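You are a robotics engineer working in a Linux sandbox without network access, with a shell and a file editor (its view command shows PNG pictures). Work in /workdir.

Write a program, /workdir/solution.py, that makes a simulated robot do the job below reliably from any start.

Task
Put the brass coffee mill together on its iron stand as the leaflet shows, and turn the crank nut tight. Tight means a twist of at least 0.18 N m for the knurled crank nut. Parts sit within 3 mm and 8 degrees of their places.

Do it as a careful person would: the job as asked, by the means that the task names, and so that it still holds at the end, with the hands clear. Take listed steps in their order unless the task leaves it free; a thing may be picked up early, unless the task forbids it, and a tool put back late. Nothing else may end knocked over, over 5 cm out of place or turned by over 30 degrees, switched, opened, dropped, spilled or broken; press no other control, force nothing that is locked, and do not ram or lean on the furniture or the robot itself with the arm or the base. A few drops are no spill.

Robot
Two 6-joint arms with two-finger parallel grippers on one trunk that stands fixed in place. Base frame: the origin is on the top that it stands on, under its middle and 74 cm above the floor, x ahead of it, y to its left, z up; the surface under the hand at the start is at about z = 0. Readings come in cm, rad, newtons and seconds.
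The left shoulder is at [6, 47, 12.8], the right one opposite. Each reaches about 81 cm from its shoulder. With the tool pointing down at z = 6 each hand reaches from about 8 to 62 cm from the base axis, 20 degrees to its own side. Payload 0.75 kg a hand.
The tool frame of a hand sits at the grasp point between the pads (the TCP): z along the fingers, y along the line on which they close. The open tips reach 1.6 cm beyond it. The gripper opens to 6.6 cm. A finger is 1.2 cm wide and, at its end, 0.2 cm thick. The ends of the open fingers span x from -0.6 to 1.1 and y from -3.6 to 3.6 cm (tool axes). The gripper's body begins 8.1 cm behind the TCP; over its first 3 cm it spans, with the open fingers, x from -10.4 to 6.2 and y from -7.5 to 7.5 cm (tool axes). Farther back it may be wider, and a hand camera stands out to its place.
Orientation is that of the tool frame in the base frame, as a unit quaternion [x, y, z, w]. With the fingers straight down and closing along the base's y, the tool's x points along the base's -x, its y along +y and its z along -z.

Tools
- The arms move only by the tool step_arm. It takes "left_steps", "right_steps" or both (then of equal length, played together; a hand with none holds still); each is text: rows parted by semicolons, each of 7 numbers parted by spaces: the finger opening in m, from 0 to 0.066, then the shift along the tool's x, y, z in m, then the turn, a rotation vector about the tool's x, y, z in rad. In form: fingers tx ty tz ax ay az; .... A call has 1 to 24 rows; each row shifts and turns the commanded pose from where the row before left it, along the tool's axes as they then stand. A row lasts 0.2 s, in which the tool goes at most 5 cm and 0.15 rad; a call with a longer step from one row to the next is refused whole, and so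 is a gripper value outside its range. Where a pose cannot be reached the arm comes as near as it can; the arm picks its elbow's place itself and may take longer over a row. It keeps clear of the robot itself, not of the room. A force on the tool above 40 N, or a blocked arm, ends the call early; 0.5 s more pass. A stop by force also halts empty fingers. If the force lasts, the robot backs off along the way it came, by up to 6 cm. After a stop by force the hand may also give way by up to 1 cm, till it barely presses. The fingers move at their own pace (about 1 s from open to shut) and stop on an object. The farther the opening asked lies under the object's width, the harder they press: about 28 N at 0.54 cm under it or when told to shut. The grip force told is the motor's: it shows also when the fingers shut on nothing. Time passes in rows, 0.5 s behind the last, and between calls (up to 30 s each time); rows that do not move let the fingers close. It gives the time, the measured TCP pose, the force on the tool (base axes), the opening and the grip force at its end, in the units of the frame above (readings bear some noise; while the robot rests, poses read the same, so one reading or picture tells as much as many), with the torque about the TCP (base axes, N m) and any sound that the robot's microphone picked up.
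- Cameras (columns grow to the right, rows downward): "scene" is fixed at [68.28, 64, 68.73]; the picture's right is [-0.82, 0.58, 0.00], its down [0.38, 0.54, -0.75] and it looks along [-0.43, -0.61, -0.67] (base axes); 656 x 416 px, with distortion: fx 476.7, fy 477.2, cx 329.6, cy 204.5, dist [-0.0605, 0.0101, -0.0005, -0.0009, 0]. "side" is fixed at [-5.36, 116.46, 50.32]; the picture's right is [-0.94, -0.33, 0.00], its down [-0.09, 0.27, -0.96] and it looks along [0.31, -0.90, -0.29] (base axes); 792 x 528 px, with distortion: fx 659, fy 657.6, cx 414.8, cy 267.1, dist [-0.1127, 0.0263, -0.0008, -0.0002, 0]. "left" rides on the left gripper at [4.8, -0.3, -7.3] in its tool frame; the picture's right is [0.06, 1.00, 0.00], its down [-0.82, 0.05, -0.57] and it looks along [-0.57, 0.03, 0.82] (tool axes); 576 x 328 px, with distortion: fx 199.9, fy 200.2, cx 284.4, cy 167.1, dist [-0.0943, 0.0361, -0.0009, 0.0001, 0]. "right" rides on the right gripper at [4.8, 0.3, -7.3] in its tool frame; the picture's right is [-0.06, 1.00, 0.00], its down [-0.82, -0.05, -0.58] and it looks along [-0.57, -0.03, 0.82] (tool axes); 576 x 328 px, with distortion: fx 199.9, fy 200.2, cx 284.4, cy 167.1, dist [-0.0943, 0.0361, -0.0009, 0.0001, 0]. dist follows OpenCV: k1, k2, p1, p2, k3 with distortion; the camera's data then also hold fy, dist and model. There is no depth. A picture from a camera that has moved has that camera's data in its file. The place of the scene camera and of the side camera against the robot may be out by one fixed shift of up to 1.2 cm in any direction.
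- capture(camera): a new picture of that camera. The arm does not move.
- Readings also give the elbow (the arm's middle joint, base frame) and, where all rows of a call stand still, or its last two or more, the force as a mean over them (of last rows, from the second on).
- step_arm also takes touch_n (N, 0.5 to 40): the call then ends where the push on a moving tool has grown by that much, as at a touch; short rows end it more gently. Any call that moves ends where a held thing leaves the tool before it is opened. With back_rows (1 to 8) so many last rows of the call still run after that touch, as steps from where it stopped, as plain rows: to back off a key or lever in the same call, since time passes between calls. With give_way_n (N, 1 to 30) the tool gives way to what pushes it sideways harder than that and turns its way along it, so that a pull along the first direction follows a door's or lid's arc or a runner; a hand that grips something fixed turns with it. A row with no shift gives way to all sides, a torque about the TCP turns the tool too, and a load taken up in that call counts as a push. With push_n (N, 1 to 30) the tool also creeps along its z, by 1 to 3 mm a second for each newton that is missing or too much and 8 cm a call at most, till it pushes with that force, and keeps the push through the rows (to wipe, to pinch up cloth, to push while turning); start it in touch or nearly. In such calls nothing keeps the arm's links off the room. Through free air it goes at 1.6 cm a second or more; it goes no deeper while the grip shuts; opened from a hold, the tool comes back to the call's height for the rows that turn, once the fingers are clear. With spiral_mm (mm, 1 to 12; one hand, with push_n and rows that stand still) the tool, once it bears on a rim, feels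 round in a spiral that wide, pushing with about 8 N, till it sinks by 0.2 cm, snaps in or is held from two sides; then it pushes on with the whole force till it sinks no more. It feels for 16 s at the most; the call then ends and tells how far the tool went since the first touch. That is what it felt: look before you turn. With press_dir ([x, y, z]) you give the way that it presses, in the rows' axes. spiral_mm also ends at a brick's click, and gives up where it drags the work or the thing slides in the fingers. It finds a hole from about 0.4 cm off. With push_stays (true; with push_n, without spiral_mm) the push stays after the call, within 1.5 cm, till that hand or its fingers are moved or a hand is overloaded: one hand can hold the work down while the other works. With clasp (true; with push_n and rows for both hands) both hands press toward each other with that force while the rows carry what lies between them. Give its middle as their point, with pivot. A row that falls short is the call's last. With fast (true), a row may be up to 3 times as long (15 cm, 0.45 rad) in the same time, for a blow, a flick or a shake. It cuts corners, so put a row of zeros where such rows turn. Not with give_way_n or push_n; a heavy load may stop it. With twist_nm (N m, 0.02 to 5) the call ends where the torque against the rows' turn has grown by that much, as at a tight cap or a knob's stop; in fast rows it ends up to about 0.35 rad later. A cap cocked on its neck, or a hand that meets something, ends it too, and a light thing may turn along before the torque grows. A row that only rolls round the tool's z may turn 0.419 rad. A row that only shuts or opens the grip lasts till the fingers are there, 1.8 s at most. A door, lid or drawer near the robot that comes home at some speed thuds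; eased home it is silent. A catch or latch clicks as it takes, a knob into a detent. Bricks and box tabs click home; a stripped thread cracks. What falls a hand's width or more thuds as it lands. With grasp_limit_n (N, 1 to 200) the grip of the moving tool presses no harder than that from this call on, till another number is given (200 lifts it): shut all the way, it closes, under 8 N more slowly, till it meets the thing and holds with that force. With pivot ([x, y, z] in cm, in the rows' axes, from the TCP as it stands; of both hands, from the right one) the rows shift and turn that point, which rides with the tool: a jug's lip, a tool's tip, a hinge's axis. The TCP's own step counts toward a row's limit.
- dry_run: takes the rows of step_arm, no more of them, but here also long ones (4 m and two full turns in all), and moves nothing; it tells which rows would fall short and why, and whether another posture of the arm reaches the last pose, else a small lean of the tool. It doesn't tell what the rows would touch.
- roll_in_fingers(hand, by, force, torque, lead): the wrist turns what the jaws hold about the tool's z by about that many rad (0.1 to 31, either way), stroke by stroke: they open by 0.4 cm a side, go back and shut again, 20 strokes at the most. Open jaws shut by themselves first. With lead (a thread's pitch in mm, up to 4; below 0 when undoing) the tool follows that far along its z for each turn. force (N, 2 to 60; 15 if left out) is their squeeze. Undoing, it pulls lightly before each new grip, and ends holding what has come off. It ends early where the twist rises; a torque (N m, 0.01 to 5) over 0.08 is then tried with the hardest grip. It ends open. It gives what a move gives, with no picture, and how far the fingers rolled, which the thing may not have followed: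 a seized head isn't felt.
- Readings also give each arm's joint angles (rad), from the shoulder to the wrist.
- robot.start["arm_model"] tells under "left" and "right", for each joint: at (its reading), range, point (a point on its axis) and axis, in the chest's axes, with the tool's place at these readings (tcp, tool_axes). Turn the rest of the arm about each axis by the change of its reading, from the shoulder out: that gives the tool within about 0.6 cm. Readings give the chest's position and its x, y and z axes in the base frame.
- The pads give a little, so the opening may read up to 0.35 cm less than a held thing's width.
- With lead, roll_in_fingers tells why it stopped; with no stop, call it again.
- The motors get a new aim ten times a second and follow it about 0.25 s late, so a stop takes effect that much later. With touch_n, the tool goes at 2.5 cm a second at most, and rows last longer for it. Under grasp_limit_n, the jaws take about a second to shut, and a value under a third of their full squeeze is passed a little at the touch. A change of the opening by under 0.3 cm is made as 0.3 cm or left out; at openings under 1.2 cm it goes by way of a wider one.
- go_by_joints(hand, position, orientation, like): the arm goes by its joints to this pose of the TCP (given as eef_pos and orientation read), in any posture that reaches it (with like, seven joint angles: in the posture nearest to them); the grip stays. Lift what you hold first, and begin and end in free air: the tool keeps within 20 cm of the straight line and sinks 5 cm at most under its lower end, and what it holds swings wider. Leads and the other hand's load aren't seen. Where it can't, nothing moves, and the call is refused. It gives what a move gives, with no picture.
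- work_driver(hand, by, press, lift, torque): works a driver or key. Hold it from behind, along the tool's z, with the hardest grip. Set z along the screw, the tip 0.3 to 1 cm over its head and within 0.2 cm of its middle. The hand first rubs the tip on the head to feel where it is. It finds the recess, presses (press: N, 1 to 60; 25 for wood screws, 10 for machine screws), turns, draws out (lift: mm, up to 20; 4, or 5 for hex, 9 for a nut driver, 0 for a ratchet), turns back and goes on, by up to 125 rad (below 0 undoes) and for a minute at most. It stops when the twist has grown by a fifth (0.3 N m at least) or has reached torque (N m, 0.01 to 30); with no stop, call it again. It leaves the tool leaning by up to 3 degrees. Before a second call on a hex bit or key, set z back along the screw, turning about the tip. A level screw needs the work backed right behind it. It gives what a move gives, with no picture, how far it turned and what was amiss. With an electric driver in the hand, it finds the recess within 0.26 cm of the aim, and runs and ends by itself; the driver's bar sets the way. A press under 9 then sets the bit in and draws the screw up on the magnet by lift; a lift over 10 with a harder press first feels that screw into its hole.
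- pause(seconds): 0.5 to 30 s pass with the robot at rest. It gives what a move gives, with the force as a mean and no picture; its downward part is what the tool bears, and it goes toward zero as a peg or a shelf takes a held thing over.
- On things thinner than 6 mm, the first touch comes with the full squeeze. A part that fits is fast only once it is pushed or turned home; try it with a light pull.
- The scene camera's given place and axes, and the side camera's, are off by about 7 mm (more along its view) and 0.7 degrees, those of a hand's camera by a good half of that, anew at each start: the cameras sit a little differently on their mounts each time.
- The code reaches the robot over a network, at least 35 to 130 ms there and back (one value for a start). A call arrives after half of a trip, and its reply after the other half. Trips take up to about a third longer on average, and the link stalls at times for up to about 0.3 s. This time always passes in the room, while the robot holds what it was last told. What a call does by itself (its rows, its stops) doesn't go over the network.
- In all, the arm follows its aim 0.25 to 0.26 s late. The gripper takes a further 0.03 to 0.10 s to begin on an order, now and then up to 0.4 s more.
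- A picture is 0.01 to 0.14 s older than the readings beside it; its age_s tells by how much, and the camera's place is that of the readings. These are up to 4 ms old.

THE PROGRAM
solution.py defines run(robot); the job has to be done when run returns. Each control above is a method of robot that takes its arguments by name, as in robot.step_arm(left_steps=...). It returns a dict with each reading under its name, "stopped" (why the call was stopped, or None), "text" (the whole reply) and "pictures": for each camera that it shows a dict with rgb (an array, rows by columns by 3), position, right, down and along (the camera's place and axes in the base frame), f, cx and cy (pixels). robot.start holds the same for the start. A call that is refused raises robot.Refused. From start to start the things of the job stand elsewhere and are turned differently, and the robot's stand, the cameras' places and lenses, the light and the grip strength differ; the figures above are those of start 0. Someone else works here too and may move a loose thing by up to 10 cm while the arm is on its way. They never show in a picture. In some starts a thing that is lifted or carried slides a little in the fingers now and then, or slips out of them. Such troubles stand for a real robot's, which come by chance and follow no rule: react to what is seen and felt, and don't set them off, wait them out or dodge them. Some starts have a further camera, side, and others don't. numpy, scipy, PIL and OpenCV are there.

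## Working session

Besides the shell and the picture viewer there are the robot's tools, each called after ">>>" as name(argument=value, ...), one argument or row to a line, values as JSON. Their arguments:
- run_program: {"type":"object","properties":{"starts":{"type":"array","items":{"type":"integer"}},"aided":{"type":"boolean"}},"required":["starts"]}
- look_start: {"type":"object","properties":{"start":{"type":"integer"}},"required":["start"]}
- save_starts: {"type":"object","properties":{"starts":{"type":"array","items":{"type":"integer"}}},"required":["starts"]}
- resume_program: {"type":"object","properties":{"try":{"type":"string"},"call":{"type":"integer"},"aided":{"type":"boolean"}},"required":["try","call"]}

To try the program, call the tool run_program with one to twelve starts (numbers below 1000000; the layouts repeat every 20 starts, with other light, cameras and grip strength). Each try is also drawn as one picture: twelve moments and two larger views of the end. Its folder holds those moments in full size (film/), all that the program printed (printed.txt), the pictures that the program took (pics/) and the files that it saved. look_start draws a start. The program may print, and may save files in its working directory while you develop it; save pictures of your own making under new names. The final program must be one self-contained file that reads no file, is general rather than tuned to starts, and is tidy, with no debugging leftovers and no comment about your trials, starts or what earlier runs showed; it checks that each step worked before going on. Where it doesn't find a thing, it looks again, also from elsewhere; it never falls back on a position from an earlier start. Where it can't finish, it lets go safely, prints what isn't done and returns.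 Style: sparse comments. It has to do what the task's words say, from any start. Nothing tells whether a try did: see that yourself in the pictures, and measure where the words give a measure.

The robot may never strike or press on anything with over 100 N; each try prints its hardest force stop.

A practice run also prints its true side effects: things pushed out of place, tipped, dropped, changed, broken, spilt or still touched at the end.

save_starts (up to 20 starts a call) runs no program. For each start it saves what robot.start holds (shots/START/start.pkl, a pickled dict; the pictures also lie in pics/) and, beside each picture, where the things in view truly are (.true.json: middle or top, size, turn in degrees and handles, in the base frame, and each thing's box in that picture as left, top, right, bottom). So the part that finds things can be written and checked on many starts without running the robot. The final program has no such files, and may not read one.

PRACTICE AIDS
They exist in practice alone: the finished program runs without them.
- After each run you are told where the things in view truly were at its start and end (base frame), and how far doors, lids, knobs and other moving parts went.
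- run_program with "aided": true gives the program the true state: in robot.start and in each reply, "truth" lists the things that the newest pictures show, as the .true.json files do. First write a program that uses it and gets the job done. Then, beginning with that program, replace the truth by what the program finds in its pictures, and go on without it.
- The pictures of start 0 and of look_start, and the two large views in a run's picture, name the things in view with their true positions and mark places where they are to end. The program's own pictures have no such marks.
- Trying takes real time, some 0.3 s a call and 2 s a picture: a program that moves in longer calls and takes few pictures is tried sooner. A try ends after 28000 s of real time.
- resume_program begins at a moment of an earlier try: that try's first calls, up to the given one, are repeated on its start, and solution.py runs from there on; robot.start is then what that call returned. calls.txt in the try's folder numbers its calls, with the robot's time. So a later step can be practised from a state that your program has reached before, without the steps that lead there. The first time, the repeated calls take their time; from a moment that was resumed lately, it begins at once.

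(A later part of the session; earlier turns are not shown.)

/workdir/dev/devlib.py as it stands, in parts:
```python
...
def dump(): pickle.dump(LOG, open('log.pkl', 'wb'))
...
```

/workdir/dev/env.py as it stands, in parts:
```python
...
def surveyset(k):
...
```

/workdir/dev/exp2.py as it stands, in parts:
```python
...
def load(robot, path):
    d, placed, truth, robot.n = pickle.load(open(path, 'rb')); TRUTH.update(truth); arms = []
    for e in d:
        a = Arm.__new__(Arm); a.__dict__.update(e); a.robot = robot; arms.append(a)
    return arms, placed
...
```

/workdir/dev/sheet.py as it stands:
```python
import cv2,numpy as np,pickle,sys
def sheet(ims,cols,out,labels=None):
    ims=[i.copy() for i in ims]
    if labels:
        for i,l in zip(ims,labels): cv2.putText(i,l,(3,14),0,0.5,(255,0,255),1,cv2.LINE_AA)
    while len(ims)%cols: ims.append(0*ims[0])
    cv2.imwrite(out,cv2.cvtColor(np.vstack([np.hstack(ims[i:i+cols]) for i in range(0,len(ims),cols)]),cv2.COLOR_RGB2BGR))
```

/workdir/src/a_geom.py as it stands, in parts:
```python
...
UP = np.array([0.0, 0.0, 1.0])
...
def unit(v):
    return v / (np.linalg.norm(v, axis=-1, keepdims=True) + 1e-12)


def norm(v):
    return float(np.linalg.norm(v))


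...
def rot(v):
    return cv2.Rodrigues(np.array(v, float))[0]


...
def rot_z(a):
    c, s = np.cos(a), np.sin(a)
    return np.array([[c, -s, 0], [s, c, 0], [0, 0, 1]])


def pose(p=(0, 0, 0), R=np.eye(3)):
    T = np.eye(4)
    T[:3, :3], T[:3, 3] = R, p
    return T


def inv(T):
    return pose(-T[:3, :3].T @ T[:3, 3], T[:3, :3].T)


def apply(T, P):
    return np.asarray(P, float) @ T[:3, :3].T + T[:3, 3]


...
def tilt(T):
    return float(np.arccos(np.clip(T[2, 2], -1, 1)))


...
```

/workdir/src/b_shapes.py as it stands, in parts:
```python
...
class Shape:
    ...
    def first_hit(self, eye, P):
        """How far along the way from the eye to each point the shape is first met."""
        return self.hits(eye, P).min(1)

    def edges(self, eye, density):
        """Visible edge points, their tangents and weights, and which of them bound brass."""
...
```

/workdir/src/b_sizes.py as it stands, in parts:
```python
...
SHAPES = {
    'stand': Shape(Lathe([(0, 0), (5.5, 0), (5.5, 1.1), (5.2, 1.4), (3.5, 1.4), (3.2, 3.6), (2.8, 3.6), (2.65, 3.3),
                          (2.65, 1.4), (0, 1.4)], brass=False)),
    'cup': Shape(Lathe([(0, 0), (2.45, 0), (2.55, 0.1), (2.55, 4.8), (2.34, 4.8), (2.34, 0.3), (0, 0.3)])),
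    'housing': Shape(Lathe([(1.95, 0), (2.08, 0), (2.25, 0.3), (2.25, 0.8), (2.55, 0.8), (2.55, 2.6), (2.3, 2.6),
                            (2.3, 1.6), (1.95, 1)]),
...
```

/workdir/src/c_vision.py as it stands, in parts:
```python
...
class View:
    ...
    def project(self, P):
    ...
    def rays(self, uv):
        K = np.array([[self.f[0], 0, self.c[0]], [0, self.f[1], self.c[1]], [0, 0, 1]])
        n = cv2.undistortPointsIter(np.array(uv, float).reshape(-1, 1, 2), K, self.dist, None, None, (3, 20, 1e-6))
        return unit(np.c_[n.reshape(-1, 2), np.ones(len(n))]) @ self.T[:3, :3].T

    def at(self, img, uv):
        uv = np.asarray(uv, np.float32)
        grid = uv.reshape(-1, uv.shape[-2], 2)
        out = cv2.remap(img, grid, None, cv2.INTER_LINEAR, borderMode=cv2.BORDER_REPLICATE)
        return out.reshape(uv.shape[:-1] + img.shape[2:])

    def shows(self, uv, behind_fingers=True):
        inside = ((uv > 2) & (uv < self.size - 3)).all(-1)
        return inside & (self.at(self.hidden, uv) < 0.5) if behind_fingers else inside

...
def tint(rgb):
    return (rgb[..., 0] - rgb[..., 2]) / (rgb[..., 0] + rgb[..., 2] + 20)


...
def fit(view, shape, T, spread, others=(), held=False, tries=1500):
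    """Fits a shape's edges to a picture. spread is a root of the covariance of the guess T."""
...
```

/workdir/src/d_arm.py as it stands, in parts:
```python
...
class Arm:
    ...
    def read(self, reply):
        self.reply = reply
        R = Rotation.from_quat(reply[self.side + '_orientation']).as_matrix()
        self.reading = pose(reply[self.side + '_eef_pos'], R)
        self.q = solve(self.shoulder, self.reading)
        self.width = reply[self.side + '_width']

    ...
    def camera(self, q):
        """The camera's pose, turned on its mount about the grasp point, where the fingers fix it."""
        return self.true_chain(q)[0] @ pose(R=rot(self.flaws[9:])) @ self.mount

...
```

```bash
cd /workdir && cat dev/devlib.py dev/env.py dev/exp2.py dev/exp3.py dev/det1.py
```

```text
# ---- DEV helpers
import pickle, time
np.set_printoptions(suppress=True, linewidth=200, precision=2)
NAMES = dict(stand='iron mill stand', cup='brass grounds cup', housing='brass burr housing', spindle='steel burr spindle', ring='steel ring burr', barrel='engraved hopper barrel', bearing='spoked spindle bearing', cover='domed mill cover', crank='brass mill crank', nut='knurled crank nut')
SHORT = {v: k for k, v in NAMES.items()}
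HEIGHT = dict(stand=3.6, cup=4.8, housing=2.6, spindle=13.7, ring=2.4, barrel=7.0, bearing=2.8, cover=1.7, crank=3.3, nut=1.8)
LOG, TRUTH, TAG = [], {}, ['']
class Spy:
    def __init__(s, robot):
        s.robot, s.start, s.Refused, s.n = robot, robot.start, robot.Refused, 0
        s.last = robot.start; s.note(robot.start)
    def note(s, r):
        for t in r.get('truth') or []:
            if t['name'] in SHORT: TRUTH[SHORT[t['name']]] = t
    def __getattr__(s, name):
        def call(**kw):
            r = getattr(s.robot, name)(**kw); s.n += 1; s.note(r)
            if 'left_eef_pos' in r: s.last = r
            if r.get('stopped'): print('   STOPPED', name, r['stopped'])
            snd = [l for l in r.get('text', '').split('\n') if not l.startswith(('left', 'right', 'chest', 't:', 'taken', 'stops so far')) and l != r.get('stopped')]
            if snd: print('   TEXT', snd)
            if name == 'capture':
                c = kw['camera']
                LOG.append(dict(tag=TAG[0], call=s.n, cam=c, pic=r['pictures'][c], truth={k: dict(v) for k, v in TRUTH.items()}, read={k: v for k, v in s.last.items() if k not in ('pictures', 'truth', 'text')}))
            return r
        return call
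def dump(): pickle.dump(LOG, open('log.pkl', 'wb'))
def tstr(n):
    t = TRUTH[n]; return '%s c%s tilt %s yaw %s z%s' % (n, t['centre'], t['tilt'], t['yaw'], t['foot_top_z'])
def tpose(n, truth=None):
    t = (truth or TRUTH)[n]; c = np.array(t['centre'], float); c[2] -= HEIGHT[n] / 2
    R = rot_z(t['yaw'] * DEG)
    if n == 'crank': c -= R[:, 0] * 3.6
    return pose(c, R)
def overlay(view, fits):
    im = cv2.resize(view.img.astype(np.uint8), None, fx=3, fy=3, interpolation=cv2.INTER_CUBIC)
    for f in fits:
        if not hasattr(f, 'uv'): continue
        for (u, v), w in zip(f.uv, f.w):
            cv2.circle(im, (int(((u + .5) * 3 - .5) * 16), int(((v + .5) * 3 - .5) * 16)), 14, (0, 255, 0) if w > 0.5 else (0, 100, 255), -1, cv2.LINE_AA, 4)
    cv2.imwrite('ov_%03d.jpg' % len(LOG), cv2.cvtColor(np.ascontiguousarray(im[::-1, ::-1][150:, 380:-380]), cv2.COLOR_RGB2BGR))
    LOG[-1]['T'] = view.T; LOG[-1]['fits'] = [f.T for f in fits]
import sys, glob, pickle, os
os.environ['OMP_NUM_THREADS']='1'
for f in sorted(glob.glob('/workdir/src/*.py'))+['/workdir/dev/devlib.py']: exec(compile(open(f).read(), f, 'exec'))
sys.path.insert(0,'/workdir/dev')
from sheet import sheet
def rundir(k): return glob.glob('/workdir/runs/%s*'%k)[0]
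def loadlog(k): return pickle.load(open(rundir(k)+'/log.pkl','rb'))
class Fake:
    def __init__(s, start): s.start = start
def surveyset(k):
    d = rundir(k); start = pickle.load(open(d + '/start.pkl', 'rb')); L = loadlog(k)
    arms = [Arm(Fake(start), s) for s in ('left', 'right')]; views = []
    for a in arms:
        a.find_mount([View(e['pic']) for e in L if e['cam'] == a.side])
    for e in L:
        a = arms[e['cam'] == 'right']; a.read(e['read'])
        v = View(e['pic']); v.arm, v.q, v.T = a, a.q.copy(), a.camera(a.q); v.mask_fingers(a.tool, a.width); views.append(v)
    return arms, views, L[-1]['truth']

RESUME = None
def run(robot):
    try: main(Spy(robot))
    finally: dump()
def az(a, p): return np.arctan2(p[1] - a.shoulder[1], p[0] - a.shoulder[0])
def park(a):
    a.follow(a.line(raised(a.tool, max(0, 27 - a.tool[2, 3]))))
    p = np.array([18, a.shoulder[1] * 0.6, 27]); a.follow(a.line(pose(p, attitude(az(a, p), 0.2)), 3))
def over(a, p, lean, z, back=0, yaw=None):
    R_ = attitude(az(a, p) if yaw is None else yaw, lean * DEG)
    return pose(np.r_[p[:2], z] - back * R_[:, 2], R_)
def calibrate(robot):
    arms = [Arm(robot, 'left'), Arm(robot, 'right')]
    L, R = arms
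    for a in arms: a.find_mount([View(robot.start['pictures'][a.side])])
    S = Survey(arms); spots = {}
    park(R)
    for a, names in ((L, ['stand', 'cup', 'housing']), (R, ['stand', 'ring', 'cover'])):
        for n in names:
            for lean, z, back in ((0, 17, 1), (25, 6, 9)):
                a.follow(a.line(over(a, tpose(n)[:3, 3], lean, z, back), 3)); TAG[0] = 'calib ' + n
                v = a.look(); T = tpose(n)
                grid = [(x, y) for x in np.arange(-3.6, 3.7, 1.2) for y in np.arange(-3.6, 3.7, 1.2)] if n == 'stand' else [(0, 0)] * 3
                f = max((fit(v, SHAPES[n], pose((x, y, 0)) @ T, [.5, .5, .5, .05, .05, 1e-3], tries=500) for x, y in grid), key=lambda f: f.score)
                if f.score > 0.55:
                    S.add(v, f, spots.setdefault(n, Spot(T, T[2, 3])))
                S.update(); overlay(v, [f])
            a.follow(a.line(raised(a.tool, 6)))
        park(a); print(a.flaws / DEG)
    return arms
def save(robot, name, arms, placed):
    d = [{k: v for k, v in a.__dict__.items() if k not in ('robot', 'reply')} for a in arms]
    pickle.dump((d, placed, TRUTH, robot.n), open('state_%s.pkl' % name, 'wb')); print('CHECKPOINT', name, robot.n)
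def load(robot, path):
    d, placed, truth, robot.n = pickle.load(open(path, 'rb')); TRUTH.update(truth); arms = []
    for e in d:
        a = Arm.__new__(Arm); a.__dict__.update(e); a.robot = robot; arms.append(a)
    return arms, placed
# arm, height of pad point, lean, opening, rim height (foot z at first contact), seat guess
PLAN = dict(cup=(0, 3.4, 20, 6.6, 4.8, 2.6), housing=(0, 1.7, 20, 6.6, 7.4, 6.6), spindle=(1, 5.5, 30, 3.0, 7.8, 6.8), ring=(1, 1.8, 32, 6.2, 9.2, 8.3),
            barrel=(0, 5.3, 28, 6.6, 10.2, 9.2), bearing=(0, 2.0, 20, 3.6, 20.5, 15.7), cover=(1, 0.55, 15, 6.6, 18.5, 16.6), crank=(1, 0.55, 15, 4.0, 20.5, 18.8), nut=(1, 0.75, 0, 4.4, 20.5, 20.0))
def tower(placed):
    z0 = TRUTH['stand']['foot_top_z'][0]
    return Shape(*[s.moved(TRUTH[n]['centre'][2] - HEIGHT[n] / 2 - z0) for n in placed if n != 'crank' for s in SHAPES[n].solids])
def pick(a, n):
    _, zg, lean, w, rim, seat = PLAN[n]
    T = tpose(n); p = T[:3, 3]; a.jaws(w)
    yaw = None
    if n == 'crank': yaw = az(a, p) + np.clip(wrap(heading(T) - az(a, p)), -1, 1)
    a.follow(a.line(over(a, p, lean, 27, yaw=yaw), 3))
    G = over(a, p, lean, p[2] + zg, 1.1, yaw); G[:3, 3] -= G[:3, 0] * 0.35
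    for d in (5, 2):
        pre = raised(G, d) if n != 'spindle' else nudged(G, np.r_[-d * G[:3, 2], 0, 0, 0])
        a.follow(a.line(pre)); TAG[0] = 'pre ' + n
        v = a.look(); f = max((fit(v, SHAPES[n], T, [.4, .4, .3, .02, .02, .02 if n == 'crank' else 1e-3]) for _ in range(3)), key=lambda f: f.score); overlay(v, [f])
        print('pick', n, f.T[:3, 3] - T[:3, 3], '%.2f' % f.score, tstr(n))
        G[:3, 3] += f.T[:3, 3] - T[:3, 3]; T = f.T
    print(' settle', a.settle(G, within=0.08, height=0.12))
    hold = inv(a.tool) @ f.T
    a.jaws(0); print(' width', a.width, a.reply[a.side + '_grip_force'])
    for dz in (0, 4):
        if dz: a.follow(a.line(raised(a.tool, dz), 1.0))
        TAG[0] = 'held ' + n
        v = a.look(); f = fit(v, SHAPES[n], a.tool @ hold, [.2, .2, .2, .05, .05, .05 if n == 'crank' else 1e-3], held=True); overlay(v, [f])
        print(' held', (inv(a.tool) @ f.T)[:3, 3] - hold[:3, 3], '%.2f' % f.score, f.T[:3, 3], '%.1f' % (tilt(f.T) / DEG), tstr(n)); hold = inv(a.tool) @ f.T
    return hold
def target(a, hold, p, yaw=None):
    part = a.tool @ hold; up = swing(part[:3, 2], UP)
    tool_yaw = np.arctan2(*(up @ a.tool[:3, :3])[[1, 0], 1]) - np.pi / 2
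    return pose(p, rot_z(az(a, p) - tool_yaw if yaw is None else yaw - heading(part)) @ up @ part[:3, :3]) @ inv(hold)
def miss(a, n, hold, placed, goal=None, h=0):
    TAG[0] = 'hover ' + n
    v = a.look(); stand = tpose('stand')
    f = fit(v, SHAPES[n], a.tool @ hold, [.1, .1, .1, .03, .03, .03 if n == 'crank' else 1e-3], held=True)
    g = fit(v, tower(placed), stand, [.4, .4, .2, .01, .01, 1e-3], others=[(SHAPES[n], f.T)]); overlay(v, [f, g])
    axis = g.T[:3, 3] + g.T[:3, 2] * (f.T[2, 3] - g.T[2, 3])
    foot = np.array(TRUTH[n]['centre']) - f.T[:3, 2] * HEIGHT[n] / 2
    if n == 'crank': foot = foot - rot_z(TRUTH[n]['yaw'] * DEG)[:, 0] * 3.6
    true = foot - np.r_[stand[:2, 3] if goal is None else goal, 0]
    print(' look', (f.T[:3, 3] - axis)[:2], '%.2f' % (f.T[2, 3] - g.T[2, 3] + 1.2), 'true', true, 'tilt %.1f %.1f' % (tilt(f.T) / DEG, tilt(g.T) / DEG), '%.2f %.2f' % (f.score, g.score), tstr(n), tstr('spindle') if 'spindle' in placed else '')
    return inv(a.tool) @ f.T, true
def align(a, n, hold, placed, z, goal=None, yaw=None):
    for k in range(5):
        hold, e = miss(a, n, hold, placed, goal)
        if norm(e[:2]) < 0.11 and abs(e[2] - z) < 0.35: break
        p = apply(a.tool, hold[:3, 3]) - e + [0, 0, z]
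        a.settle(target(a, hold, p, yaw), hold[:3, 3], height=0.3)
    return hold, e
def lower(a, point, total, line=None, dz=0.25):
    line = apply(a.tool, point) if line is None else line; stall = 0; top = apply(a.tool, point)[2]
    for k in range(40):
        now = a.tool; q = a.joints(raised(now, -dz))
        q = q + a.wrist_step(q, point, line - apply(now, point))
        z0 = apply(now, point)[2]
        a.follow([q]); p = apply(a.tool, point)
        print('     lower', p - np.r_[line[:2], top], 'lag', a.lag * 1e3, 'F', a.reply[a.side + '_contact_force'], a.width)
        stall = stall + 1 if z0 - p[2] < 0.3 * dz and k else 0
        if stall >= 2 or top - p[2] > total: break
def tip():
    t = TRUTH['spindle']; s = np.array(TRUTH['stand']['centre'][:2]); return s + (np.array(t['centre'][:2]) - s) * 2
def place(a, n, hold, placed):
    _, zg, lean, w, rim, seat = PLAN[n]
    s = tpose('stand')[:2, 3]
    top = 22 if 'spindle' in placed else 13
    yaw = None
    if n == 'crank': yaw = az(a, s) + wrap(TRUTH['spindle']['yaw'] * DEG - az(a, s), np.pi / 2)
    a.follow(a.line(raised(a.tool, top - apply(a.tool, hold[:3, 3])[2])))
    a.follow(a.line(target(a, hold, np.r_[s, top], yaw), 3))
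    if n in ('ring', 'barrel'):
        hold, e = miss(a, n, hold, placed)
        s = apply(a.tool, hold[:3, 3])[:2] - e[:2]
        a.settle(target(a, hold, np.r_[s, top]), hold[:3, 3], height=0.5)
    if n == 'bearing':
        hold, e = align(a, n, hold, placed, 21.0, tip())
        lower(a, hold[:3, 3], 3.0, dz=0.4); rim = 16.2
        s = apply(a.tool, hold[:3, 3])[:2] - (tip() - s)
    if n == 'cover':
        hold, e = align(a, n, hold, placed, 21.0)
        s = apply(a.tool, hold[:3, 3])[:2] - e[:2]
    a.follow(a.line(target(a, hold, np.r_[s, rim + 0.8], yaw), 1.0))
    for attempt in range(3):
        hold, e = align(a, n, hold, placed, rim + 0.6, tip() if n in ('crank', 'nut') else None, yaw)
        lower(a, hold[:3, 3], e[2] - seat + 0.5)
        hold, e = miss(a, n, hold, placed)
        if e[2] < rim - 0.45 or n == 'nut': break
        a.follow(a.line(raised(a.tool, 0.8), 0.5))
    return hold
def main(robot):
    if RESUME: arms, placed = load(robot, RESUME)
    else: arms, placed = calibrate(robot), ['stand']
    for n in PLAN:
        if n in placed: continue
        a = arms[PLAN[n][0]]; b = arms[1 - PLAN[n][0]]
        if abs(b.tool[1, 3]) < 24 or b.tool[0, 3] > 22: park(b)
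        save(robot, n, arms, placed)
        hold = pick(a, n)
        hold = place(a, n, hold, placed)
        if n == 'nut':
            save(robot, 'nut_on', arms, placed)
            for k in range(3):
                r = robot.roll_in_fingers(hand=a.side, by=12.0, force=15, torque=0.3, lead=1.0); print(r['text']); a.read(r); a.resync()
                a.look(); print([tstr(m) for m in placed[1:] + ['nut']])
            a.opening = a.width
        a.jaws(min(6.6, a.width + 1.5)); TAG[0] = 'released ' + n; overlay(a.look(), []); print(' released', tstr(n))
        a.jaws(6.6)
        placed.append(n)
        a.follow(a.line(raised(a.tool, 27 - a.tool[2, 3]), 1.5)); TAG[0] = 'after ' + n
        overlay(a.look(), []); print([tstr(m) for m in placed])
        if TRUTH[n]['tilt'] > 10 or norm(np.array(TRUTH[n]['centre'][:2]) - TRUTH['stand']['centre'][:2]) > (4.5 if n == 'crank' else 1): break
    park(a)

def az(a, p): return np.arctan2(p[1] - a.shoulder[1], p[0] - a.shoulder[0])
def spot(a, x, y, z, lean):
    p = np.array([x, y * np.sign(a.shoulder[1]), z]); return pose(p, attitude(az(a, p), lean * DEG))
def run(robot):
    robot = Spy(robot)
    arms = [Arm(robot, 'left'), Arm(robot, 'right')]
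    pickle.dump({k: v for k, v in robot.start.items()}, open('start.pkl', 'wb'))
    for a in arms: a.follow(a.line(spot(a, 20, 36, 24, -10), 3))
    for a in arms:
        for k, s in enumerate([(20, 36, 22, -10), (34, 28, 22, -10), (28, 12, 22, 0), (14, 20, 22, -5), (24, 22, 21, 22)]):
            a.follow(a.line(spot(a, *s), 3)); TAG[0] = 'survey %d' % k; a.look()
        a.follow(a.line(spot(a, 20, 38, 26, 0), 3))
    dump()
exec(open('/workdir/dev/env.py').read())
rows=[]
for s in sys.argv[2:]:
    arms,views,tr=surveyset('012_start%s'%s); t0=time.time()
    for k,v in enumerate(views):
        F=detect(v,list(SHAPES))
        for f in F:
            c=apply(f.T,(3.6 if f.name=='crank' else 0,0,HEIGHT[f.name]/2))
            d={n:norm(c-t['centre']) for n,t in tr.items()}; near=min(d,key=d.get)
            rows.append((int(s),k,f.name,near,d[near],c-tr[near]['centre'],tilt(f.T)/DEG,norm(c-v.T[:3,3]),f.features,c))
    print(s,time.time()-t0)
pickle.dump(rows,open('/workdir/dev/det_%s.pkl'%sys.argv[1],'wb'))
```

View /workdir/start0/pics/000_scene.png

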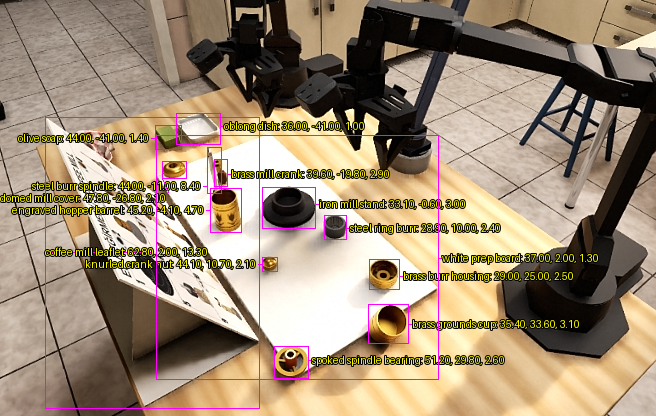

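```bash
cd /workdir && cat > dev/det2.py <<'E'
import pickle, numpy as np
np.set_printoptions(suppress=True, linewidth=200, precision=2)
rows=pickle.load(open('dev/det_a.pkl','rb'))+pickle.load(open('dev/det_b.pkl','rb'))
print(len(rows))
for n in 'stand cup housing spindle ring barrel bearing cover crank nut'.split():
    R=[r for r in rows if r[2]==n]
    ok=np.array([r[3]==n and r[4]<4.5 for r in R]); F=np.array([r[8] for r in R])
    print(n,len(R),ok.sum())
    print('  true q10/50/90', np.percentile(F[ok],[10,50,90],axis=0).T.round(2).tolist())
    hi=np.argsort(-F[:,0]*(~ok))[:6]
    for i in hi: print('     false',R[i][0],R[i][1],R[i][3],'%.1f'%R[i][4],F[i],R[i][9])
E
python3 dev/det2.py
```

```text
9349
stand 414 87
  true q10/50/90 [[0.75, 0.79, 0.82], [56.94, 146.9, 221.18], [0.5, 0.99, 1.0], [0.93, 0.96, 0.98], [0.0, 0.0, 0.02], [0.01, 0.05, 0.09], [26.17, 34.14, 46.13]]
     false 3 3 stand 4.5 [  0.79 148.5    1.     0.96   0.02   0.07  31.44] [31.43  0.15  0.85]
     false 16 5 cup 16.1 [ 0.72 34.6   0.32  0.82  0.75  0.02 12.41] [ 1.06 -0.77  3.91]
     false 8 7 ring 30.1 [ 0.65 43.8   0.33  0.86  0.49  0.1   9.54] [-2.99  2.3   0.32]
     false 6 2 ring 13.2 [ 0.64 32.8   0.2   0.88  0.3   0.3  57.18] [-2.55 -1.29  2.74]
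     false 3 9 spindle 13.3 [ 0.62 43.2   0.36  0.82  0.17  0.09 65.1 ] [ 51.67 -16.21   4.28]
     false 10 5 ring 17.9 [ 0.62 12.8   0.1   0.97  0.59  0.04 12.08] [0.84 4.87 4.44]
cup 581 78
  true q10/50/90 [[0.36, 0.69, 0.84], [49.35, 88.8, 134.3], [0.54, 1.0, 1.0], [0.71, 0.91, 0.97], [0.0, 0.19, 0.45], [0.54, 0.61, 0.7], [64.64, 93.47, 124.01]]
     false 11 3 housing 3.5 [  0.88  95.8    1.     0.79   0.05   0.43 122.12] [14.22 24.73 -1.03]
     false 15 1 housing 2.3 [  0.84 129.1    1.     0.94   0.21   0.43  73.49] [29.43 25.18  0.29]
     false 2 2 housing 3.6 [  0.81 128.1    1.     0.99   0.19   0.52  53.5 ] [31.53 15.92  0.11]
     false 14 3 housing 3.4 [  0.8  122.3    1.     0.78   0.04   0.37 107.64] [14.26 18.72 -0.61]
     false 10 5 cover 2.2 [  0.76 121.9    1.     0.66   0.     0.46 106.44] [ 19.21 -30.81  -0.12]
     false 15 4 housing 1.0 [  0.75 118.7    0.86   0.9    0.     0.55  39.53] [29.67 24.84  1.71]
housing 810 54
  true q10/50/90 [[0.49, 0.68, 0.75], [66.72, 133.45, 193.6], [0.58, 1.0, 1.0], [0.76, 0.92, 0.98], [0.09, 0.26, 0.5], [0.47, 0.57, 0.62], [46.34, 74.61, 118.02]]
     false 10 9 cup 1.4 [  0.74  19.2    0.17   0.74   0.     0.5  112.04] [21.85  4.4   3.28]
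     false 14 8 barrel 7.8 [ 0.71 37.4   0.32  0.88  0.31  0.61 73.31] [38.01 -2.4   1.92]
     false 19 3 spindle 10.5 [ 0.71 41.3   0.58  0.95  0.37  0.6  62.84] [47.19 -3.87  2.14]
     false 6 4 barrel 21.9 [  0.64  26.6    0.25   0.02   0.02   0.24 161.83] [56.93  8.76  2.92]
     false 8 0 barrel 3.2 [  0.63  76.     1.     0.92   0.29   0.58 107.36] [44.39  6.65  2.95]
     false 10 8 cup 1.6 [  0.62 100.8    1.     0.94   0.41   0.63  61.88] [22.24  5.23  4.3 ]
spindle 1061 83
  true q10/50/90 [[0.45, 0.62, 0.73], [63.98, 106.2, 139.76], [0.71, 1.0, 1.0], [0.31, 0.4, 0.53], [0.08, 0.24, 0.37], [0.07, 0.11, 0.19], [105.42, 123.29, 136.51]]
     false 19 4 nut 6.2 [  0.84  22.7    0.2    0.71   0.     0.37 106.35] [43.62 16.92  7.99]
     false 16 9 spindle 13.8 [ 0.83 14.4   0.11  0.76  0.    0.04 29.56] [ 45.45 -13.33   8.03]
     false 4 8 nut 5.6 [  0.83  14.4    0.1    0.66   0.     0.37 118.16] [ 28.29 -13.07   7.72]
     false 4 6 spindle 4.7 [  0.8   14.4    0.12   0.49   0.     0.39 160.06] [ 29.5  -12.26   8.38]
     false 11 0 cup 6.2 [ 0.74 12.8   0.09  0.8   0.12  0.3   9.16] [11.01 11.63  7.86]
     false 19 0 cup 5.7 [ 0.74 15.8   0.1   0.91  0.11  0.71 31.15] [13.48 21.75  8.17]
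ring 1341 122
  true q10/50/90 [[0.44, 0.69, 0.82], [45.17, 74.8, 108.36], [0.58, 1.0, 1.0], [0.71, 0.91, 0.98], [0.05, 0.26, 0.4], [0.06, 0.14, 0.23], [37.85, 46.37, 73.67]]
     false 14 7 cup 3.5 [  0.78  19.4    0.16   0.78   0.01   0.48 118.84] [16.13  9.24  3.07]
     false 15 1 housing 1.2 [  0.77 136.8    1.     0.97   0.59   0.42  82.47] [29.7  25.54  3.36]
     false 11 2 nut 27.2 [ 0.76 25.1   0.3   0.84  0.04  0.09 54.33] [57.47 16.18  2.09]
     false 2 1 housing 2.9 [  0.75  70.7    0.64   0.7    0.31   0.41 101.93] [30.03 17.6   3.11]
     false 3 3 ring 4.7 [ 0.75 72.    1.    0.87  0.09  0.1  63.88] [21.23 -6.19 -0.65]
     false 2 9 housing 4.1 [ 0.74 37.6   0.74  0.91  0.2   0.59 83.58] [29.55 11.13  3.76]
barrel 425 75
  true q10/50/90 [[0.32, 0.39, 0.7], [52.88, 94.5, 138.1], [0.55, 1.0, 1.0], [0.61, 0.72, 0.92], [0.06, 0.22, 0.39], [0.44, 0.56, 0.6], [74.84, 105.1, 134.79]]
     false 16 1 cup 2.9 [  0.84  41.     0.38   0.91   0.05   0.56 122.6 ] [14.97  4.67  5.86]
     false 16 6 cup 2.2 [ 0.82 31.    0.36  0.97  0.06  0.62 98.47] [16.66  4.91  2.68]
     false 14 9 cup 2.1 [  0.82  28.     0.41   0.92   0.01   0.6  115.97] [15.4  10.41  3.95]
     false 15 1 housing 3.2 [  0.78 120.8    1.     0.9    0.48   0.45  88.57] [29.49 24.96 -0.65]
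     false 4 2 cup 2.0 [  0.75 112.4    0.25   0.89   0.36   0.53 126.77] [23.13 17.28  1.97]
     false 14 3 housing 4.2 [  0.74 152.4    1.     0.74   0.29   0.38 102.41] [14.33 18.76 -1.53]
bearing 697 102
  true q10/50/90 [[0.37, 0.62, 0.69], [79.65, 120.9, 154.94], [0.88, 1.0, 1.0], [0.84, 0.97, 0.99], [0.19, 0.46, 0.72], [0.48, 0.59, 0.64], [34.63, 53.68, 73.64]]
     false 10 5 cover 0.4 [  0.65 168.2    1.     0.77   0.19   0.52  92.83] [ 19.1  -31.13   2.43]
     false 3 5 cover 0.9 [  0.65 150.     1.     0.8    0.18   0.52 100.48] [ 23.13 -26.01   2.37]
     false 15 1 housing 1.0 [  0.63 179.     1.     0.9    0.5    0.46  98.77] [29.55 25.3   3.33]
     false 15 6 cover 1.2 [  0.62 163.     0.94   0.88   0.27   0.51  78.03] [ 32.34 -21.3    2.64]
     false 2 6 cover 0.9 [  0.6  171.     1.     0.82   0.18   0.51  97.83] [ 28.11 -30.98   2.18]
     false 15 2 cover 0.8 [ 0.6  94.5   1.    0.87  0.16  0.55 80.41] [ 33.4  -20.82   2.8 ]
cover 942 85
  true q10/50/90 [[0.52, 0.75, 0.84], [37.3, 56.5, 80.16], [0.83, 1.0, 1.0], [0.73, 0.87, 0.94], [0.05, 0.31, 0.5], [0.5, 0.61, 0.68], [62.97, 77.89, 101.28]]
     false 16 6 cover 21.7 [  0.87  53.1    1.     0.94   0.07   0.51 100.4 ] [ 60.72 -21.     4.17]
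     false 14 8 barrel 9.7 [ 0.87 16.    0.27  0.98  0.34  0.66 30.75] [39.55 -1.11  1.97]
     false 2 3 barrel 6.7 [ 0.85 19.4   0.36  0.93  0.26  0.74 51.98] [41.38  3.24  1.78]
     false 10 6 spindle 27.6 [  0.84  51.7    1.     0.94   0.13   0.56 100.05] [ 61.   -23.25   3.33]
     false 15 0 bearing 2.1 [ 0.84 47.3   1.    0.9   0.01  0.56 67.43] [48.12 25.9   1.79]
     false 10 7 spindle 31.2 [  0.83  25.9    0.63   0.94   0.09   0.56 117.7 ] [ 63.01 -31.     3.03]
crank 1605 149
  true q10/50/90 [[0.34, 0.52, 0.78], [46.86, 97.1, 120.06], [0.53, 1.0, 1.0], [0.48, 0.77, 0.93], [0.0, 0.07, 0.29], [0.19, 0.42, 0.56], [48.13, 79.59, 130.99]]
     false 8 9 housing 1.4 [ 0.84 13.5   0.1   0.82  0.    0.47 99.16] [24.84 10.19  2.6 ]
     false 8 2 barrel 6.3 [ 0.82 12.1   0.09  0.72  0.15  0.29 37.56] [50.88  9.12  2.17]
     false 11 7 cup 3.1 [  0.81  10.8    0.06   0.35   0.     0.28 133.85] [16.65 13.82  2.39]
     false 3 6 barrel 3.5 [ 0.8  13.4   0.08  0.88  0.11  0.36 61.94] [40.68 -1.83  2.44]
     false 19 6 spindle 5.9 [ 0.79 19.7   0.17  0.89  0.02  0.34 63.09] [38.81 -6.18  2.5 ]
     false 11 8 spindle 7.4 [  0.79  17.     0.13   0.56   0.     0.28 121.7 ] [33.67 -9.98  2.8 ]
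nut 1473 76
  true q10/50/90 [[0.69, 0.82, 0.86], [20.0, 27.35, 36.8], [0.85, 1.0, 1.0], [0.55, 0.69, 0.86], [0.0, 0.0, 0.09], [0.32, 0.42, 0.52], [81.69, 108.25, 132.56]]
     false 16 9 crank 7.0 [  0.79  38.2    1.     0.87   0.24   0.49 123.99] [ 26.92 -19.15  -2.5 ]
     false 10 9 crank 6.4 [  0.78  38.2    1.     0.77   0.14   0.49 147.58] [ 24.9  -17.14  -1.6 ]
     false 3 9 crank 4.8 [ 0.78 35.4   1.    0.9   0.15  0.61 52.77] [ 36.99 -24.26  -1.64]
     false 11 0 cup 5.2 [ 0.76 11.6   0.34  0.94  0.13  0.38  7.13] [10.74 11.24  1.97]
     false 16 5 nut 5.3 [  0.76  10.2    0.36   0.62   0.     0.36 110.85] [31.16  2.45  1.96]
     false 3 3 nut 5.6 [  0.76  26.3    1.     0.57   0.     0.38 131.86] [35.42 -6.4   1.11]
```

```bash
cd /workdir && cat > dev/det2.py <<'E'
import pickle, numpy as np
np.set_printoptions(suppress=True, linewidth=200, precision=2)
rows=pickle.load(open('dev/det_a.pkl','rb'))+pickle.load(open('dev/det_b.pkl','rb'))
names='stand cup housing spindle ring barrel bearing cover crank nut'.split()
for s in sorted({r[0] for r in rows}):
    out=[]
    for n in names:
        best={}
        for r in rows:
            if r[0]==s and r[2]==n and r[3]==n and r[4]<5 and r[8][2]>0.6: best[r[1]]=max(best.get(r[1],0),r[8][0])
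        v=sorted(best.values())[::-1]
        out.append('%s:%s'%(n[:4],','.join('%d'%(100*x) for x in v[:4])))
    print(s,' '.join(out))
E
python3 dev/det2.py; python3 - <<'E'
import pickle, numpy as np
L=pickle.load(open('/workdir/dev/layouts.pkl','rb'))
print(type(L), len(L)); 
k=list(L)[0] if isinstance(L,dict) else 0
print(L[k] if len(str(L[k]))<3000 else str(L[k])[:3000])
E
```

```text
0 stan:77,75,74,74 cup:71,64,30 hous:75,71,68,64 spin:65,64,64,63 ring:82,73,72,72 barr:80,40,35,32 bear:66,66,65,64 cove:80,79,79,73 cran:78,78,77,76 nut:82,81,80,78
2 stan:82,80,80,80 cup:86,85,85,76 hous:73,73,72,71 spin:75,69,67,66 ring:78,69,68,65 barr:40,35,32 bear:66,65,61,61 cove:82,82,79 cran:77,76,75,74 nut:83,83,80,79
3 stan:81,81,81,79 cup:70,68,68,57 hous:67,66,62 spin:74,67,65,60 ring:83,83,82,76 barr:68,47,44,38 bear:69,69,68,67 cove:83,80,75 cran:80,80,79,78 nut:82,82,81,78
4 stan:80,77,77,76 cup:69,49,32 hous:70,66,65 spin:66,59,58,51 ring:80,78,76,73 barr:46,42,40,36 bear:60,55,54,47 cove:81,79,79,77 cran:74,72,51,49 nut:85,82,81,81
6 stan:80,79,78,76 cup:78,70,65,58 hous:74,65 spin:73,70,67,66 ring:85,84,83,72 barr:84,62,44,37 bear:71,68,66,63 cove:87,80,78,74 cran:79,76,73,62 nut:85,84,83,81
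8 stan:81,78,78,75 cup:87,86,84,83 hous:77,72,68,64 spin:73,71,68,67 ring:82,78,75,74 barr:39,39,34,33 bear:64,63,61,59 cove:84,83,76,31 cran:77,75,72,58 nut:83,82,75,52
10 stan:83,82,80,79 cup:77,71,66,57 hous:75,52,51,47 spin:77,73,68,53 ring:68,65,59,51 barr:85,48,41,38 bear:69,67,62,59 cove:80,80 cran:81,77,76 nut:86,85,84
11 stan:79,79,78,78 cup:83,79,66 hous:63,60,38 spin:64,55,54,50 ring:72,71,52 barr:30 bear:65,64 cove:73,71,68,68 cran:75,73,72,37 nut:82,82,80,80
14 stan:82,79,78,78 cup:84,69,64 hous:74,54 spin:70,66,65,53 ring:77,72,69 barr:82,57,43,37 bear:70,66,59,38 cove:85,84,83,74 cran:78,73,70 nut:83,82,81,79
15 stan:81,80,79,77 cup:80,80,76,74 hous:77,77,74,72 spin:78,75,71,69 ring:82,80,80,79 barr:61,42,35,32 bear:75,73,72,72 cove:88,83,82,82 cran:82,78,77,53 nut:88,87,85,85
16 stan:81,80,79,79 cup:82,81,71,59 hous:74,73,71,62 spin:72,70,70,65 ring:82,79,63 barr:49,45,43,38 bear:73,73,67,67 cove:75 cran:78,78,38,33 nut:86,86,81,81
19 stan:81,77,75,74 cup:73,35 hous:60 spin:63,61,61,61 ring:79,79,76,75 barr:82,76,39,34 bear:61,56 cove:76,72,68,63 cran:77,76,72,47 nut:83,82,78,76
<class 'dict'> 20
{'stand': {'name': 'iron mill stand', 'centre': [33.1, -0.6, 3.0], 'size': [11.0, 11.0, 3.6], 'yaw': -84.0, 'tilt': 0, 'foot_top_z': [1.2, 4.8], 'box': [106, 43, 187, 121]}, 'cup': {'name': 'brass grounds cup', 'centre': [35.4, 33.6, 3.1], 'size': [5.1, 5.1, 4.8], 'yaw': -32.0, 'tilt': 23, 'foot_top_z': [-0.4, 6.7], 'box': [342, 85, 387, 126]}, 'housing': {'name': 'brass burr housing', 'centre': [29.0, 25.0, 2.5], 'size': [5.1, 5.1, 2.6], 'yaw': -90.0, 'tilt': 0, 'foot_top_z': [1.2, 3.8], 'box': [298, 39, 336, 80]}, 'spindle': {'name': 'steel burr spindle', 'centre': [44.0, -11.0, 8.4], 'size': [2.8, 2.8, 13.7], 'yaw': -90.0, 'tilt': 0, 'foot_top_z': [1.6, 15.3]},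 'ring': {'name': 'steel ring burr', 'centre': [28.9, 10.0, 2.4], 'size': [4.4, 4.4, 2.4], 'yaw': -45.0, 'tilt': 0, 'foot_top_z': [1.2, 3.6], 'box': [191, 38, 228, 75]}, 'barrel': {'name': 'engraved hopper barrel', 'centre': [45.2, -4.1, 4.7], 'size': [5.1, 5.1, 7.0], 'yaw': -91.0, 'tilt': 0, 'foot_top_z': [1.2, 8.2]}, 'bearing': {'name': 'spoked spindle bearing', 'centre': [51.2, 29.8, 2.6], 'size': [5.1, 5.1, 2.8], 'yaw': -41.0, 'tilt': 0, 'foot_top_z': [1.2, 4.0], 'box': [313, 166, 337, 186]}, 'cover': {'name': 'domed mill cover', 'centre': [47.8, -26.8, 2.1], 'size': [5.1, 5.1, 1.7], 'yaw': 29.0, 'tilt': 0, 'foot_top_z': [1.2, 2.9]}, 'crank': {'name': 'brass mill crank', 'centre': [39.6, -19.8, 2.9], 'size': [9.3, 2.1, 3.3], 'yaw': 76.0, 'tilt': 0, 'foot_top_z': [1.2, 4.5], 'box': [3, 109, 82, 139]}, 'nut': {'name': 'knurled crank nut', 'centre': [44.1, 10.7, 2.1], 'size': [2.6, 2.6, 1.8], 'yaw': -113.0, 'tilt': 0, 'foot_top_z': [1.2, 3.0], 'box': [221, 139, 236, 154]}, 'white prep board': {'name': 'white prep board', 'centre': [37.0, 2.0, 1.3], 'size': [60.0, 30.0, 2.6], 'yaw': -90.0, 'tilt': 0, 'foot_top_z': [0.0, 2.6], 'box': [-51, -24, 374, 176]}, 'coffee mill leaflet': {'name': 'coffee mill leaflet', 'centre': [62.8, 2.0, 13.3], 'size': [42.0, 19.3, 26.5], 'yaw': -90.0, 'tilt': 0, 'foot_top_z': [0.0, 26.5], 'box': [82, 178, 298, 335]}, 'oblong dish': {'name': 'oblong dish', 'centre': [36.0, -41.0, 1.0], 'size': [11.0, 8.0, 2.0], 'yaw': -90.0, 'tilt': 0, 'foot_top_z': [0.0, 2.0]}, 'olive soap': {'name': 'olive soap', 'centre': [44.0, -41.0, 1.4], 'size': [6.6, 4.2, 2.8], 'yaw': -90.0, 'tilt': 0, 'foot_top_z': [0.0, 2.8]}}
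```

```bash
cd /workdir && python3 - <<'E'
import pickle, numpy as np
L=pickle.load(open('/workdir/dev/layouts.pkl','rb'))
for k,d in L.items():
    b=d.get('white prep board'); 
    print(k,'B',b and b['centre'][:2], b and b['yaw'], ' '.join('%s(%.0f,%.0f%s)'%(n[:4],d[n]['centre'][0],d[n]['centre'][1],(' t%d'%d[n]['tilt'] if d[n]['tilt']>2 else '')+(' T' if d[n]['foot_top_z'][0]<0.5 and d[n]['tilt']<3 else '')+(' y%d'%d[n]['yaw'] if n=='crank' else '')) for n in 'stand cup housing spindle ring barrel bearing cover crank nut'.split() if n in d))
E
```

```text
0 B [37.0, 2.0] -90.0 stan(33,-1) cup(35,34 t23) hous(29,25) spin(44,-11) ring(29,10) barr(45,-4) bear(51,30) cove(48,-27) cran(40,-20 y76) nut(44,11)
1 B [37.0, 2.0] -90.0 stan(34,2) cup(26,14) hous(29,25) spin(44,-11) ring(20,6 t20) barr(40,20) bear(48,31) cove(37,-20) cran(48,-21 y63) nut(45,12)
2 B [37.0, -8.0] -90.0 stan(34,-8) cup(34,7) hous(29,15) spin(44,-21) ring(21,-1 t30) barr(47,0) bear(41,23 t26) cove(29,-31) cran(42,-28 y65) nut(47,-6)
3 B [32.0, -3.0] -90.0 stan(29,-3) cup(22,12) hous(24,20) spin(39,-16) ring(19,-9) barr(42,-4) bear(37,21) cove(24,-26) cran(39,-24 y0) nut(34,-12)
4 B [27.0, 2.0] -90.0 stan(21,1) cup(23,16) hous(19,25) spin(34,-11) ring(19,-11) barr(36,11) bear(34,34 t8) cove(41,-25) cran(37,-2 y29) nut(29,-13)
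5 B [32.0, -3.0] -90.0 stan(29,-3) cup(25,13) hous(15,16 t5) spin(39,-16) ring(18,2) barr(42,-5) bear(42,25) cove(43,-32) cran(36,-23 y38) nut(44,4)
6 B [27.0, -3.0] -90.0 stan(23,-1) cup(16,12) hous(19,20) spin(34,-16) ring(10,-5 t19) barr(35,6) bear(38,28 t24) cove(23,-24) cran(37,-3 y-176) nut(26,-12)
7 B [37.0, -8.0] -90.0 stan(34,-8) cup(34,22) hous(29,15) spin(44,-21) ring(24,-13) barr(42,12) bear(44,20) cove(33,-24) cran(44,-11 y89) nut(38,1)
8 B [37.0, -8.0] -90.0 stan(34,-8) cup(34,6) hous(26,10) spin(44,-21) ring(23,-13) barr(45,9) bear(39,23 t32) cove(29,-31) cran(46,-30 y20) nut(45,-11)
9 B [37.0, -3.0] -90.0 stan(34,-3) cup(26,12) hous(29,20) spin(44,-16) ring(23,-2) barr(41,12) bear(42,30 T) cove(31,-22) cran(45,-23 y2) nut(43,3)
10 B [27.0, -8.0] -90.0 stan(24,-8) cup(21,5) hous(19,15) spin(34,-21) ring(11,-10 t32) barr(31,5) bear(40,19) cove(19,-31) cran(27,-21 y-42) nut(25,-29)
11 B None None stan(17,2) cup(14,15) hous(14,25) spin(29,-11) ring(6,10 t22) barr(22,17) bear(24,33 t30) cove(38,-24 t24) cran(20,-10 y3) nut(32,8)
12 B [27.0, -3.0] -90.0 stan(24,-3) cup(12,11) hous(19,20) spin(34,-16) ring(14,-9) barr(28,12) bear(36,20) cove(23,-15) cran(29,-25 y67) nut(36,-23)
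13 B [37.0, -8.0] -90.0 stan(34,-8) cup(34,6) hous(29,15) spin(44,-21) ring(21,-12 t23) barr(43,6) bear(47,18) cove(31,-21) cran(43,-28 y-55) nut(46,-1)
14 B [22.0, -3.0] -90.0 stan(19,-9) cup(14,12) hous(14,20) spin(29,-16) ring(5,-9 T) barr(32,-6) bear(26,30 T) cove(35,-31) cran(19,-22 y-17) nut(28,6)
15 B [37.0, 2.0] -90.0 stan(34,-5) cup(36,30) hous(29,25) spin(44,-11) ring(20,-3 t19) barr(37,22) bear(46,26) cove(33,-21) cran(50,-19 y94) nut(36,12)
16 B [27.0, -8.0] -90.0 stan(21,-6) cup(15,6) hous(21,19) spin(34,-21) ring(19,-21) barr(34,-4) bear(32,21) cove(43,-33 t22) cran(25,-23 y-96) nut(31,8)
17 B [32.0, 2.0] -90.0 stan(29,2) cup(32,31) hous(24,25) spin(39,-11) ring(18,-2) barr(40,11) bear(45,28) cove(27,-21) cran(43,1 y61) nut(46,-10)
18 B [32.0, -3.0] -90.0 stan(29,-3) cup(16,8 t27) hous(24,20) spin(39,-16) ring(17,-8) barr(34,11) bear(41,25) cove(29,-25) cran(38,-24 y137) nut(41,-1)
19 B [32.0, 7.0] -90.0 stan(28,5) cup(15,23 t22) hous(26,39 t18) spin(39,-6) ring(16,4 t26) barr(41,4) bear(42,39 t8) cove(48,-20 t20) cran(32,-10 y-177) nut(43,19)
```

```bash
cd /workdir && cat > src/c_wdetect.py <<'E'
BOARD_TOP = 1.2
IRON = ('stand', 'spindle', 'ring')
# The radius of the dark blob that a part makes on the table, and the heights at which its middle may appear.
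BLOBS = {'stand': (5.5, [1.5]), 'cup': (2.5, [2.4, 3.8]), 'housing': (2.5, [1.4, 2.2]), 'spindle': (1.3, [1.5]),
         'ring': (2.5, [1.2]), 'barrel': (2.5, [1.5, 2.8, 4.1, 5.4, 6.7]), 'bearing': (2.5, [1.1]),
         'cover': (2.5, [0.7]), 'crank': (1.3, [1.7]), 'nut': (1.3, [0.9])}


def circle(count):
    angles = np.arange(count) * 2 * np.pi / count
    return np.c_[np.cos(angles), np.sin(angles), 0 * angles]


def table_grid(step, z):
    X, Y = np.meshgrid(np.arange(-2, 60, step), np.arange(-48, 48, step))
    return np.dstack([X, Y, np.full(X.shape, z)])


def on_plane(view, uv, z):
    eye, ray = view.T[:3, 3], view.rays(uv)[0]
    return eye + ray * (z - eye[2]) / ray[2]


def steeply_seen(view, P, limit=2.1):
    eye = view.T[:3, 3]
    return view.shows(view.project(P)) & (np.linalg.norm(P - eye, axis=-1) < limit * (eye[2] - P[..., 2]))


def whiteness(view, P):
    """1 where these points show the board, -1 on the wooden table, 0 on anything dark or unseen."""
    uv = view.project(P)
    rgb = view.at(view.img, uv)
    return np.clip((0.19 - tint(rgb)) / 0.05, -1, 1) * (rgb[..., 2] > 55) * view.shows(uv)


def dark_blobs(view, radius):
    """Pixels where something of about this radius lies on the table. Brass and iron are dark in blue."""
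    P = table_grid(radius / 4, 2.2)
    uv, valid = view.project(P), steeply_seen(view, P).astype(np.float32)
    dark = -np.log(view.at(view.img, uv)[..., 2] + 25) * valid
    inner, outer = (cv2.GaussianBlur(dark, (0, 0), s) / (cv2.GaussianBlur(valid, (0, 0), s) + 1e-6) for s in (2.4, 5))
    contrast = (inner - outer) * valid
    return uv[(contrast > 0.13) & (contrast >= cv2.dilate(contrast, np.ones((7, 7))))]


def likeness(view, name, found):
    """How well a fit's edges and colours agree with the named part, and how much of it is in view."""
    if found.score < 0.4:
        return 0.0
    eye, shape, back = view.T[:3, 3], SHAPES[name], inv(found.T)
    uv = view.project(apply(found.T, shape.edges(apply(back, eye), 60)[0]))
    grid = np.dstack(np.meshgrid(*np.linspace(uv.min(0), uv.max(0), 20).T)).reshape(-1, 2)
    inside = grid[np.isfinite(shape.first_hit(apply(back, eye), apply(back, eye + view.rays(grid))))]
    shown = view.shows(inside) if len(inside) else np.zeros(1, bool)
    if shown.mean() < 0.4:
        return 0.0
    rgb = view.at(view.img, inside[shown])
    colour, dark = np.median(tint(rgb)), np.clip((105 - rgb[:, 2]) / 40, 0, 1).mean()
    factors = [shown.mean() / 0.4 - 1, (0.4 - colour if name in IRON else colour - 0.2) / 0.1,
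               dark / (0.25 if name == 'spindle' else 0.85 if name == 'stand' else 0.5) * 2 - 1]
    return (found.score - 0.4) * np.prod(np.clip(factors, 0, 1))


def guesses(view, name, uv):
    """Poses in which the named part could lie at this pixel: level, or slanting off the board's edge."""
    radius, heights = BLOBS[name]
    ways = circle(24)
    for height in heights:
        foot = on_plane(view, uv, BOARD_TOP + height) - height * UP
        if name == 'crank':
            bars = view.project(foot + 0.2 * UP - ways[:, None] * np.linspace(2.5, 7.5, 8)[:, None])
            for i in np.argsort(view.at(view.img, bars)[..., 2].mean(1))[:2]:
                yield pose(foot - 7.27 * ways[i], rot_z(np.arctan2(ways[i, 1], ways[i, 0])))
            continue
        white = whiteness(view, foot + ways * (radius + 2))
        yield pose(on_plane(view, uv, height + BOARD_TOP * (white.mean() > -0.2)) - height * UP)
        if name != 'spindle' and (white > 0.5).sum() > 2 and (white < -0.5).sum() > 4:
            R = rot(np.cross(unit((white - white.mean()) @ ways), UP) * min(0.42, 1.2 / radius))
            yield pose(on_plane(view, uv, height + 0.8) - height * R[:, 2], R)


def floors(view, name, T):
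    """The lowest and highest that a part's foot can be here, going by what it is seen to lie on."""
    if name == 'spindle':
        return BOARD_TOP + 0.4, BOARD_TOP + 0.4
    white = whiteness(view, T[:3, 3] + circle(24) * (8.5 if name == 'crank' else BLOBS[name][0] + 1.2))
    board, table = (white > 0.5).sum(), (white < -0.5).sum()
    if board > 11 and table < 3:
        return BOARD_TOP, BOARD_TOP
    return (0.0, 0.0) if table > 15 and board == 0 else (0.0, BOARD_TOP + 0.4)


class Sighting:
    """A part's pose relative to the camera of one picture."""

    def __init__(self, view, name, found):
        self.arm, self.q, self.name, self.seen = view.arm, view.q, name, inv(view.T) @ found.T
        self.picture = id(view.q)
        self.likeness, self.floors = likeness(view, name, found), floors(view, name, found.T)
        noise = np.diag([0.12, 0.12, 0.12, 0.009, 0.009, 0.009]) ** 2
        self.info = np.linalg.inv(np.linalg.inv(found.info / 4 + 1e-3 * np.eye(6)) + noise)

    @property
    def T(self):
        return self.arm.camera(self.q) @ self.seen


def detect(view, names):
    """Sightings of the named parts at the dark blobs of a picture."""
    found = []
    for radius in {BLOBS[name][0] for name in names}:
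        for uv in dark_blobs(view, radius):
            colour = np.median(tint(view.at(view.img, uv + 2 * circle(8)[:, :2])))
            for name in names:
                if BLOBS[name][0] != radius or (colour > 0.45 if name in IRON else colour < 0.15 and name != 'crank'):
                    continue
                for T in guesses(view, name, uv):
                    ray = unit(T[:3, 3] - view.T[:3, 3])
                    spread = np.diag([0.18 * radius] * 3 + [0.05 + 0.15 * tilt(T)] * 2 + [turn_spread(name, 0.1)])
                    spread[:3, :3] += np.outer(ray, ray)
                    match = fit(view, SHAPES[name], T, spread, tries=600)
                    if match.score > 0.45:
                        found.append(Sighting(view, name, match))
    return [sighting for sighting in found if sighting.likeness > 0.03]


def turn_spread(name, angle):
    return angle if name == 'crank' else 1e-3


E
cat > dev/det1.py <<'E'
exec(open('/workdir/dev/env.py').read())
for s in sys.argv[1:]:
    arms,views,tr=surveyset('012_start%s'%s); t0=time.time()
    S=[]
    for k,v in enumerate(views):
        for f in detect(v,list(SHAPES)):
            d=dict(f.__dict__); d['arm']=arms.index(f.arm); d['picture']=k; S.append(d)
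    print(s,len(S),time.time()-t0)
    pickle.dump((S,[(a.shoulder,a.mount) for a in arms],tr),open('/workdir/dev/sight_%s.pkl'%s,'wb'))
E
(python3 dev/det1.py 0 2 3 4 6 8 & python3 dev/det1.py 10 11 14 15 16 19; wait)
```

```text
0 221 33.70965218544006
2 264 26.8389675617218
3 256 42.65023374557495
4 217 41.03460168838501
6 252 34.133805990219116
8 235 25.271486520767212
10 238 35.280195236206055
11 158 39.72988796234131
14 220 34.69406032562256
15 253 35.69980525970459
16 304 28.65767788887024
19 206 34.09102654457092
```

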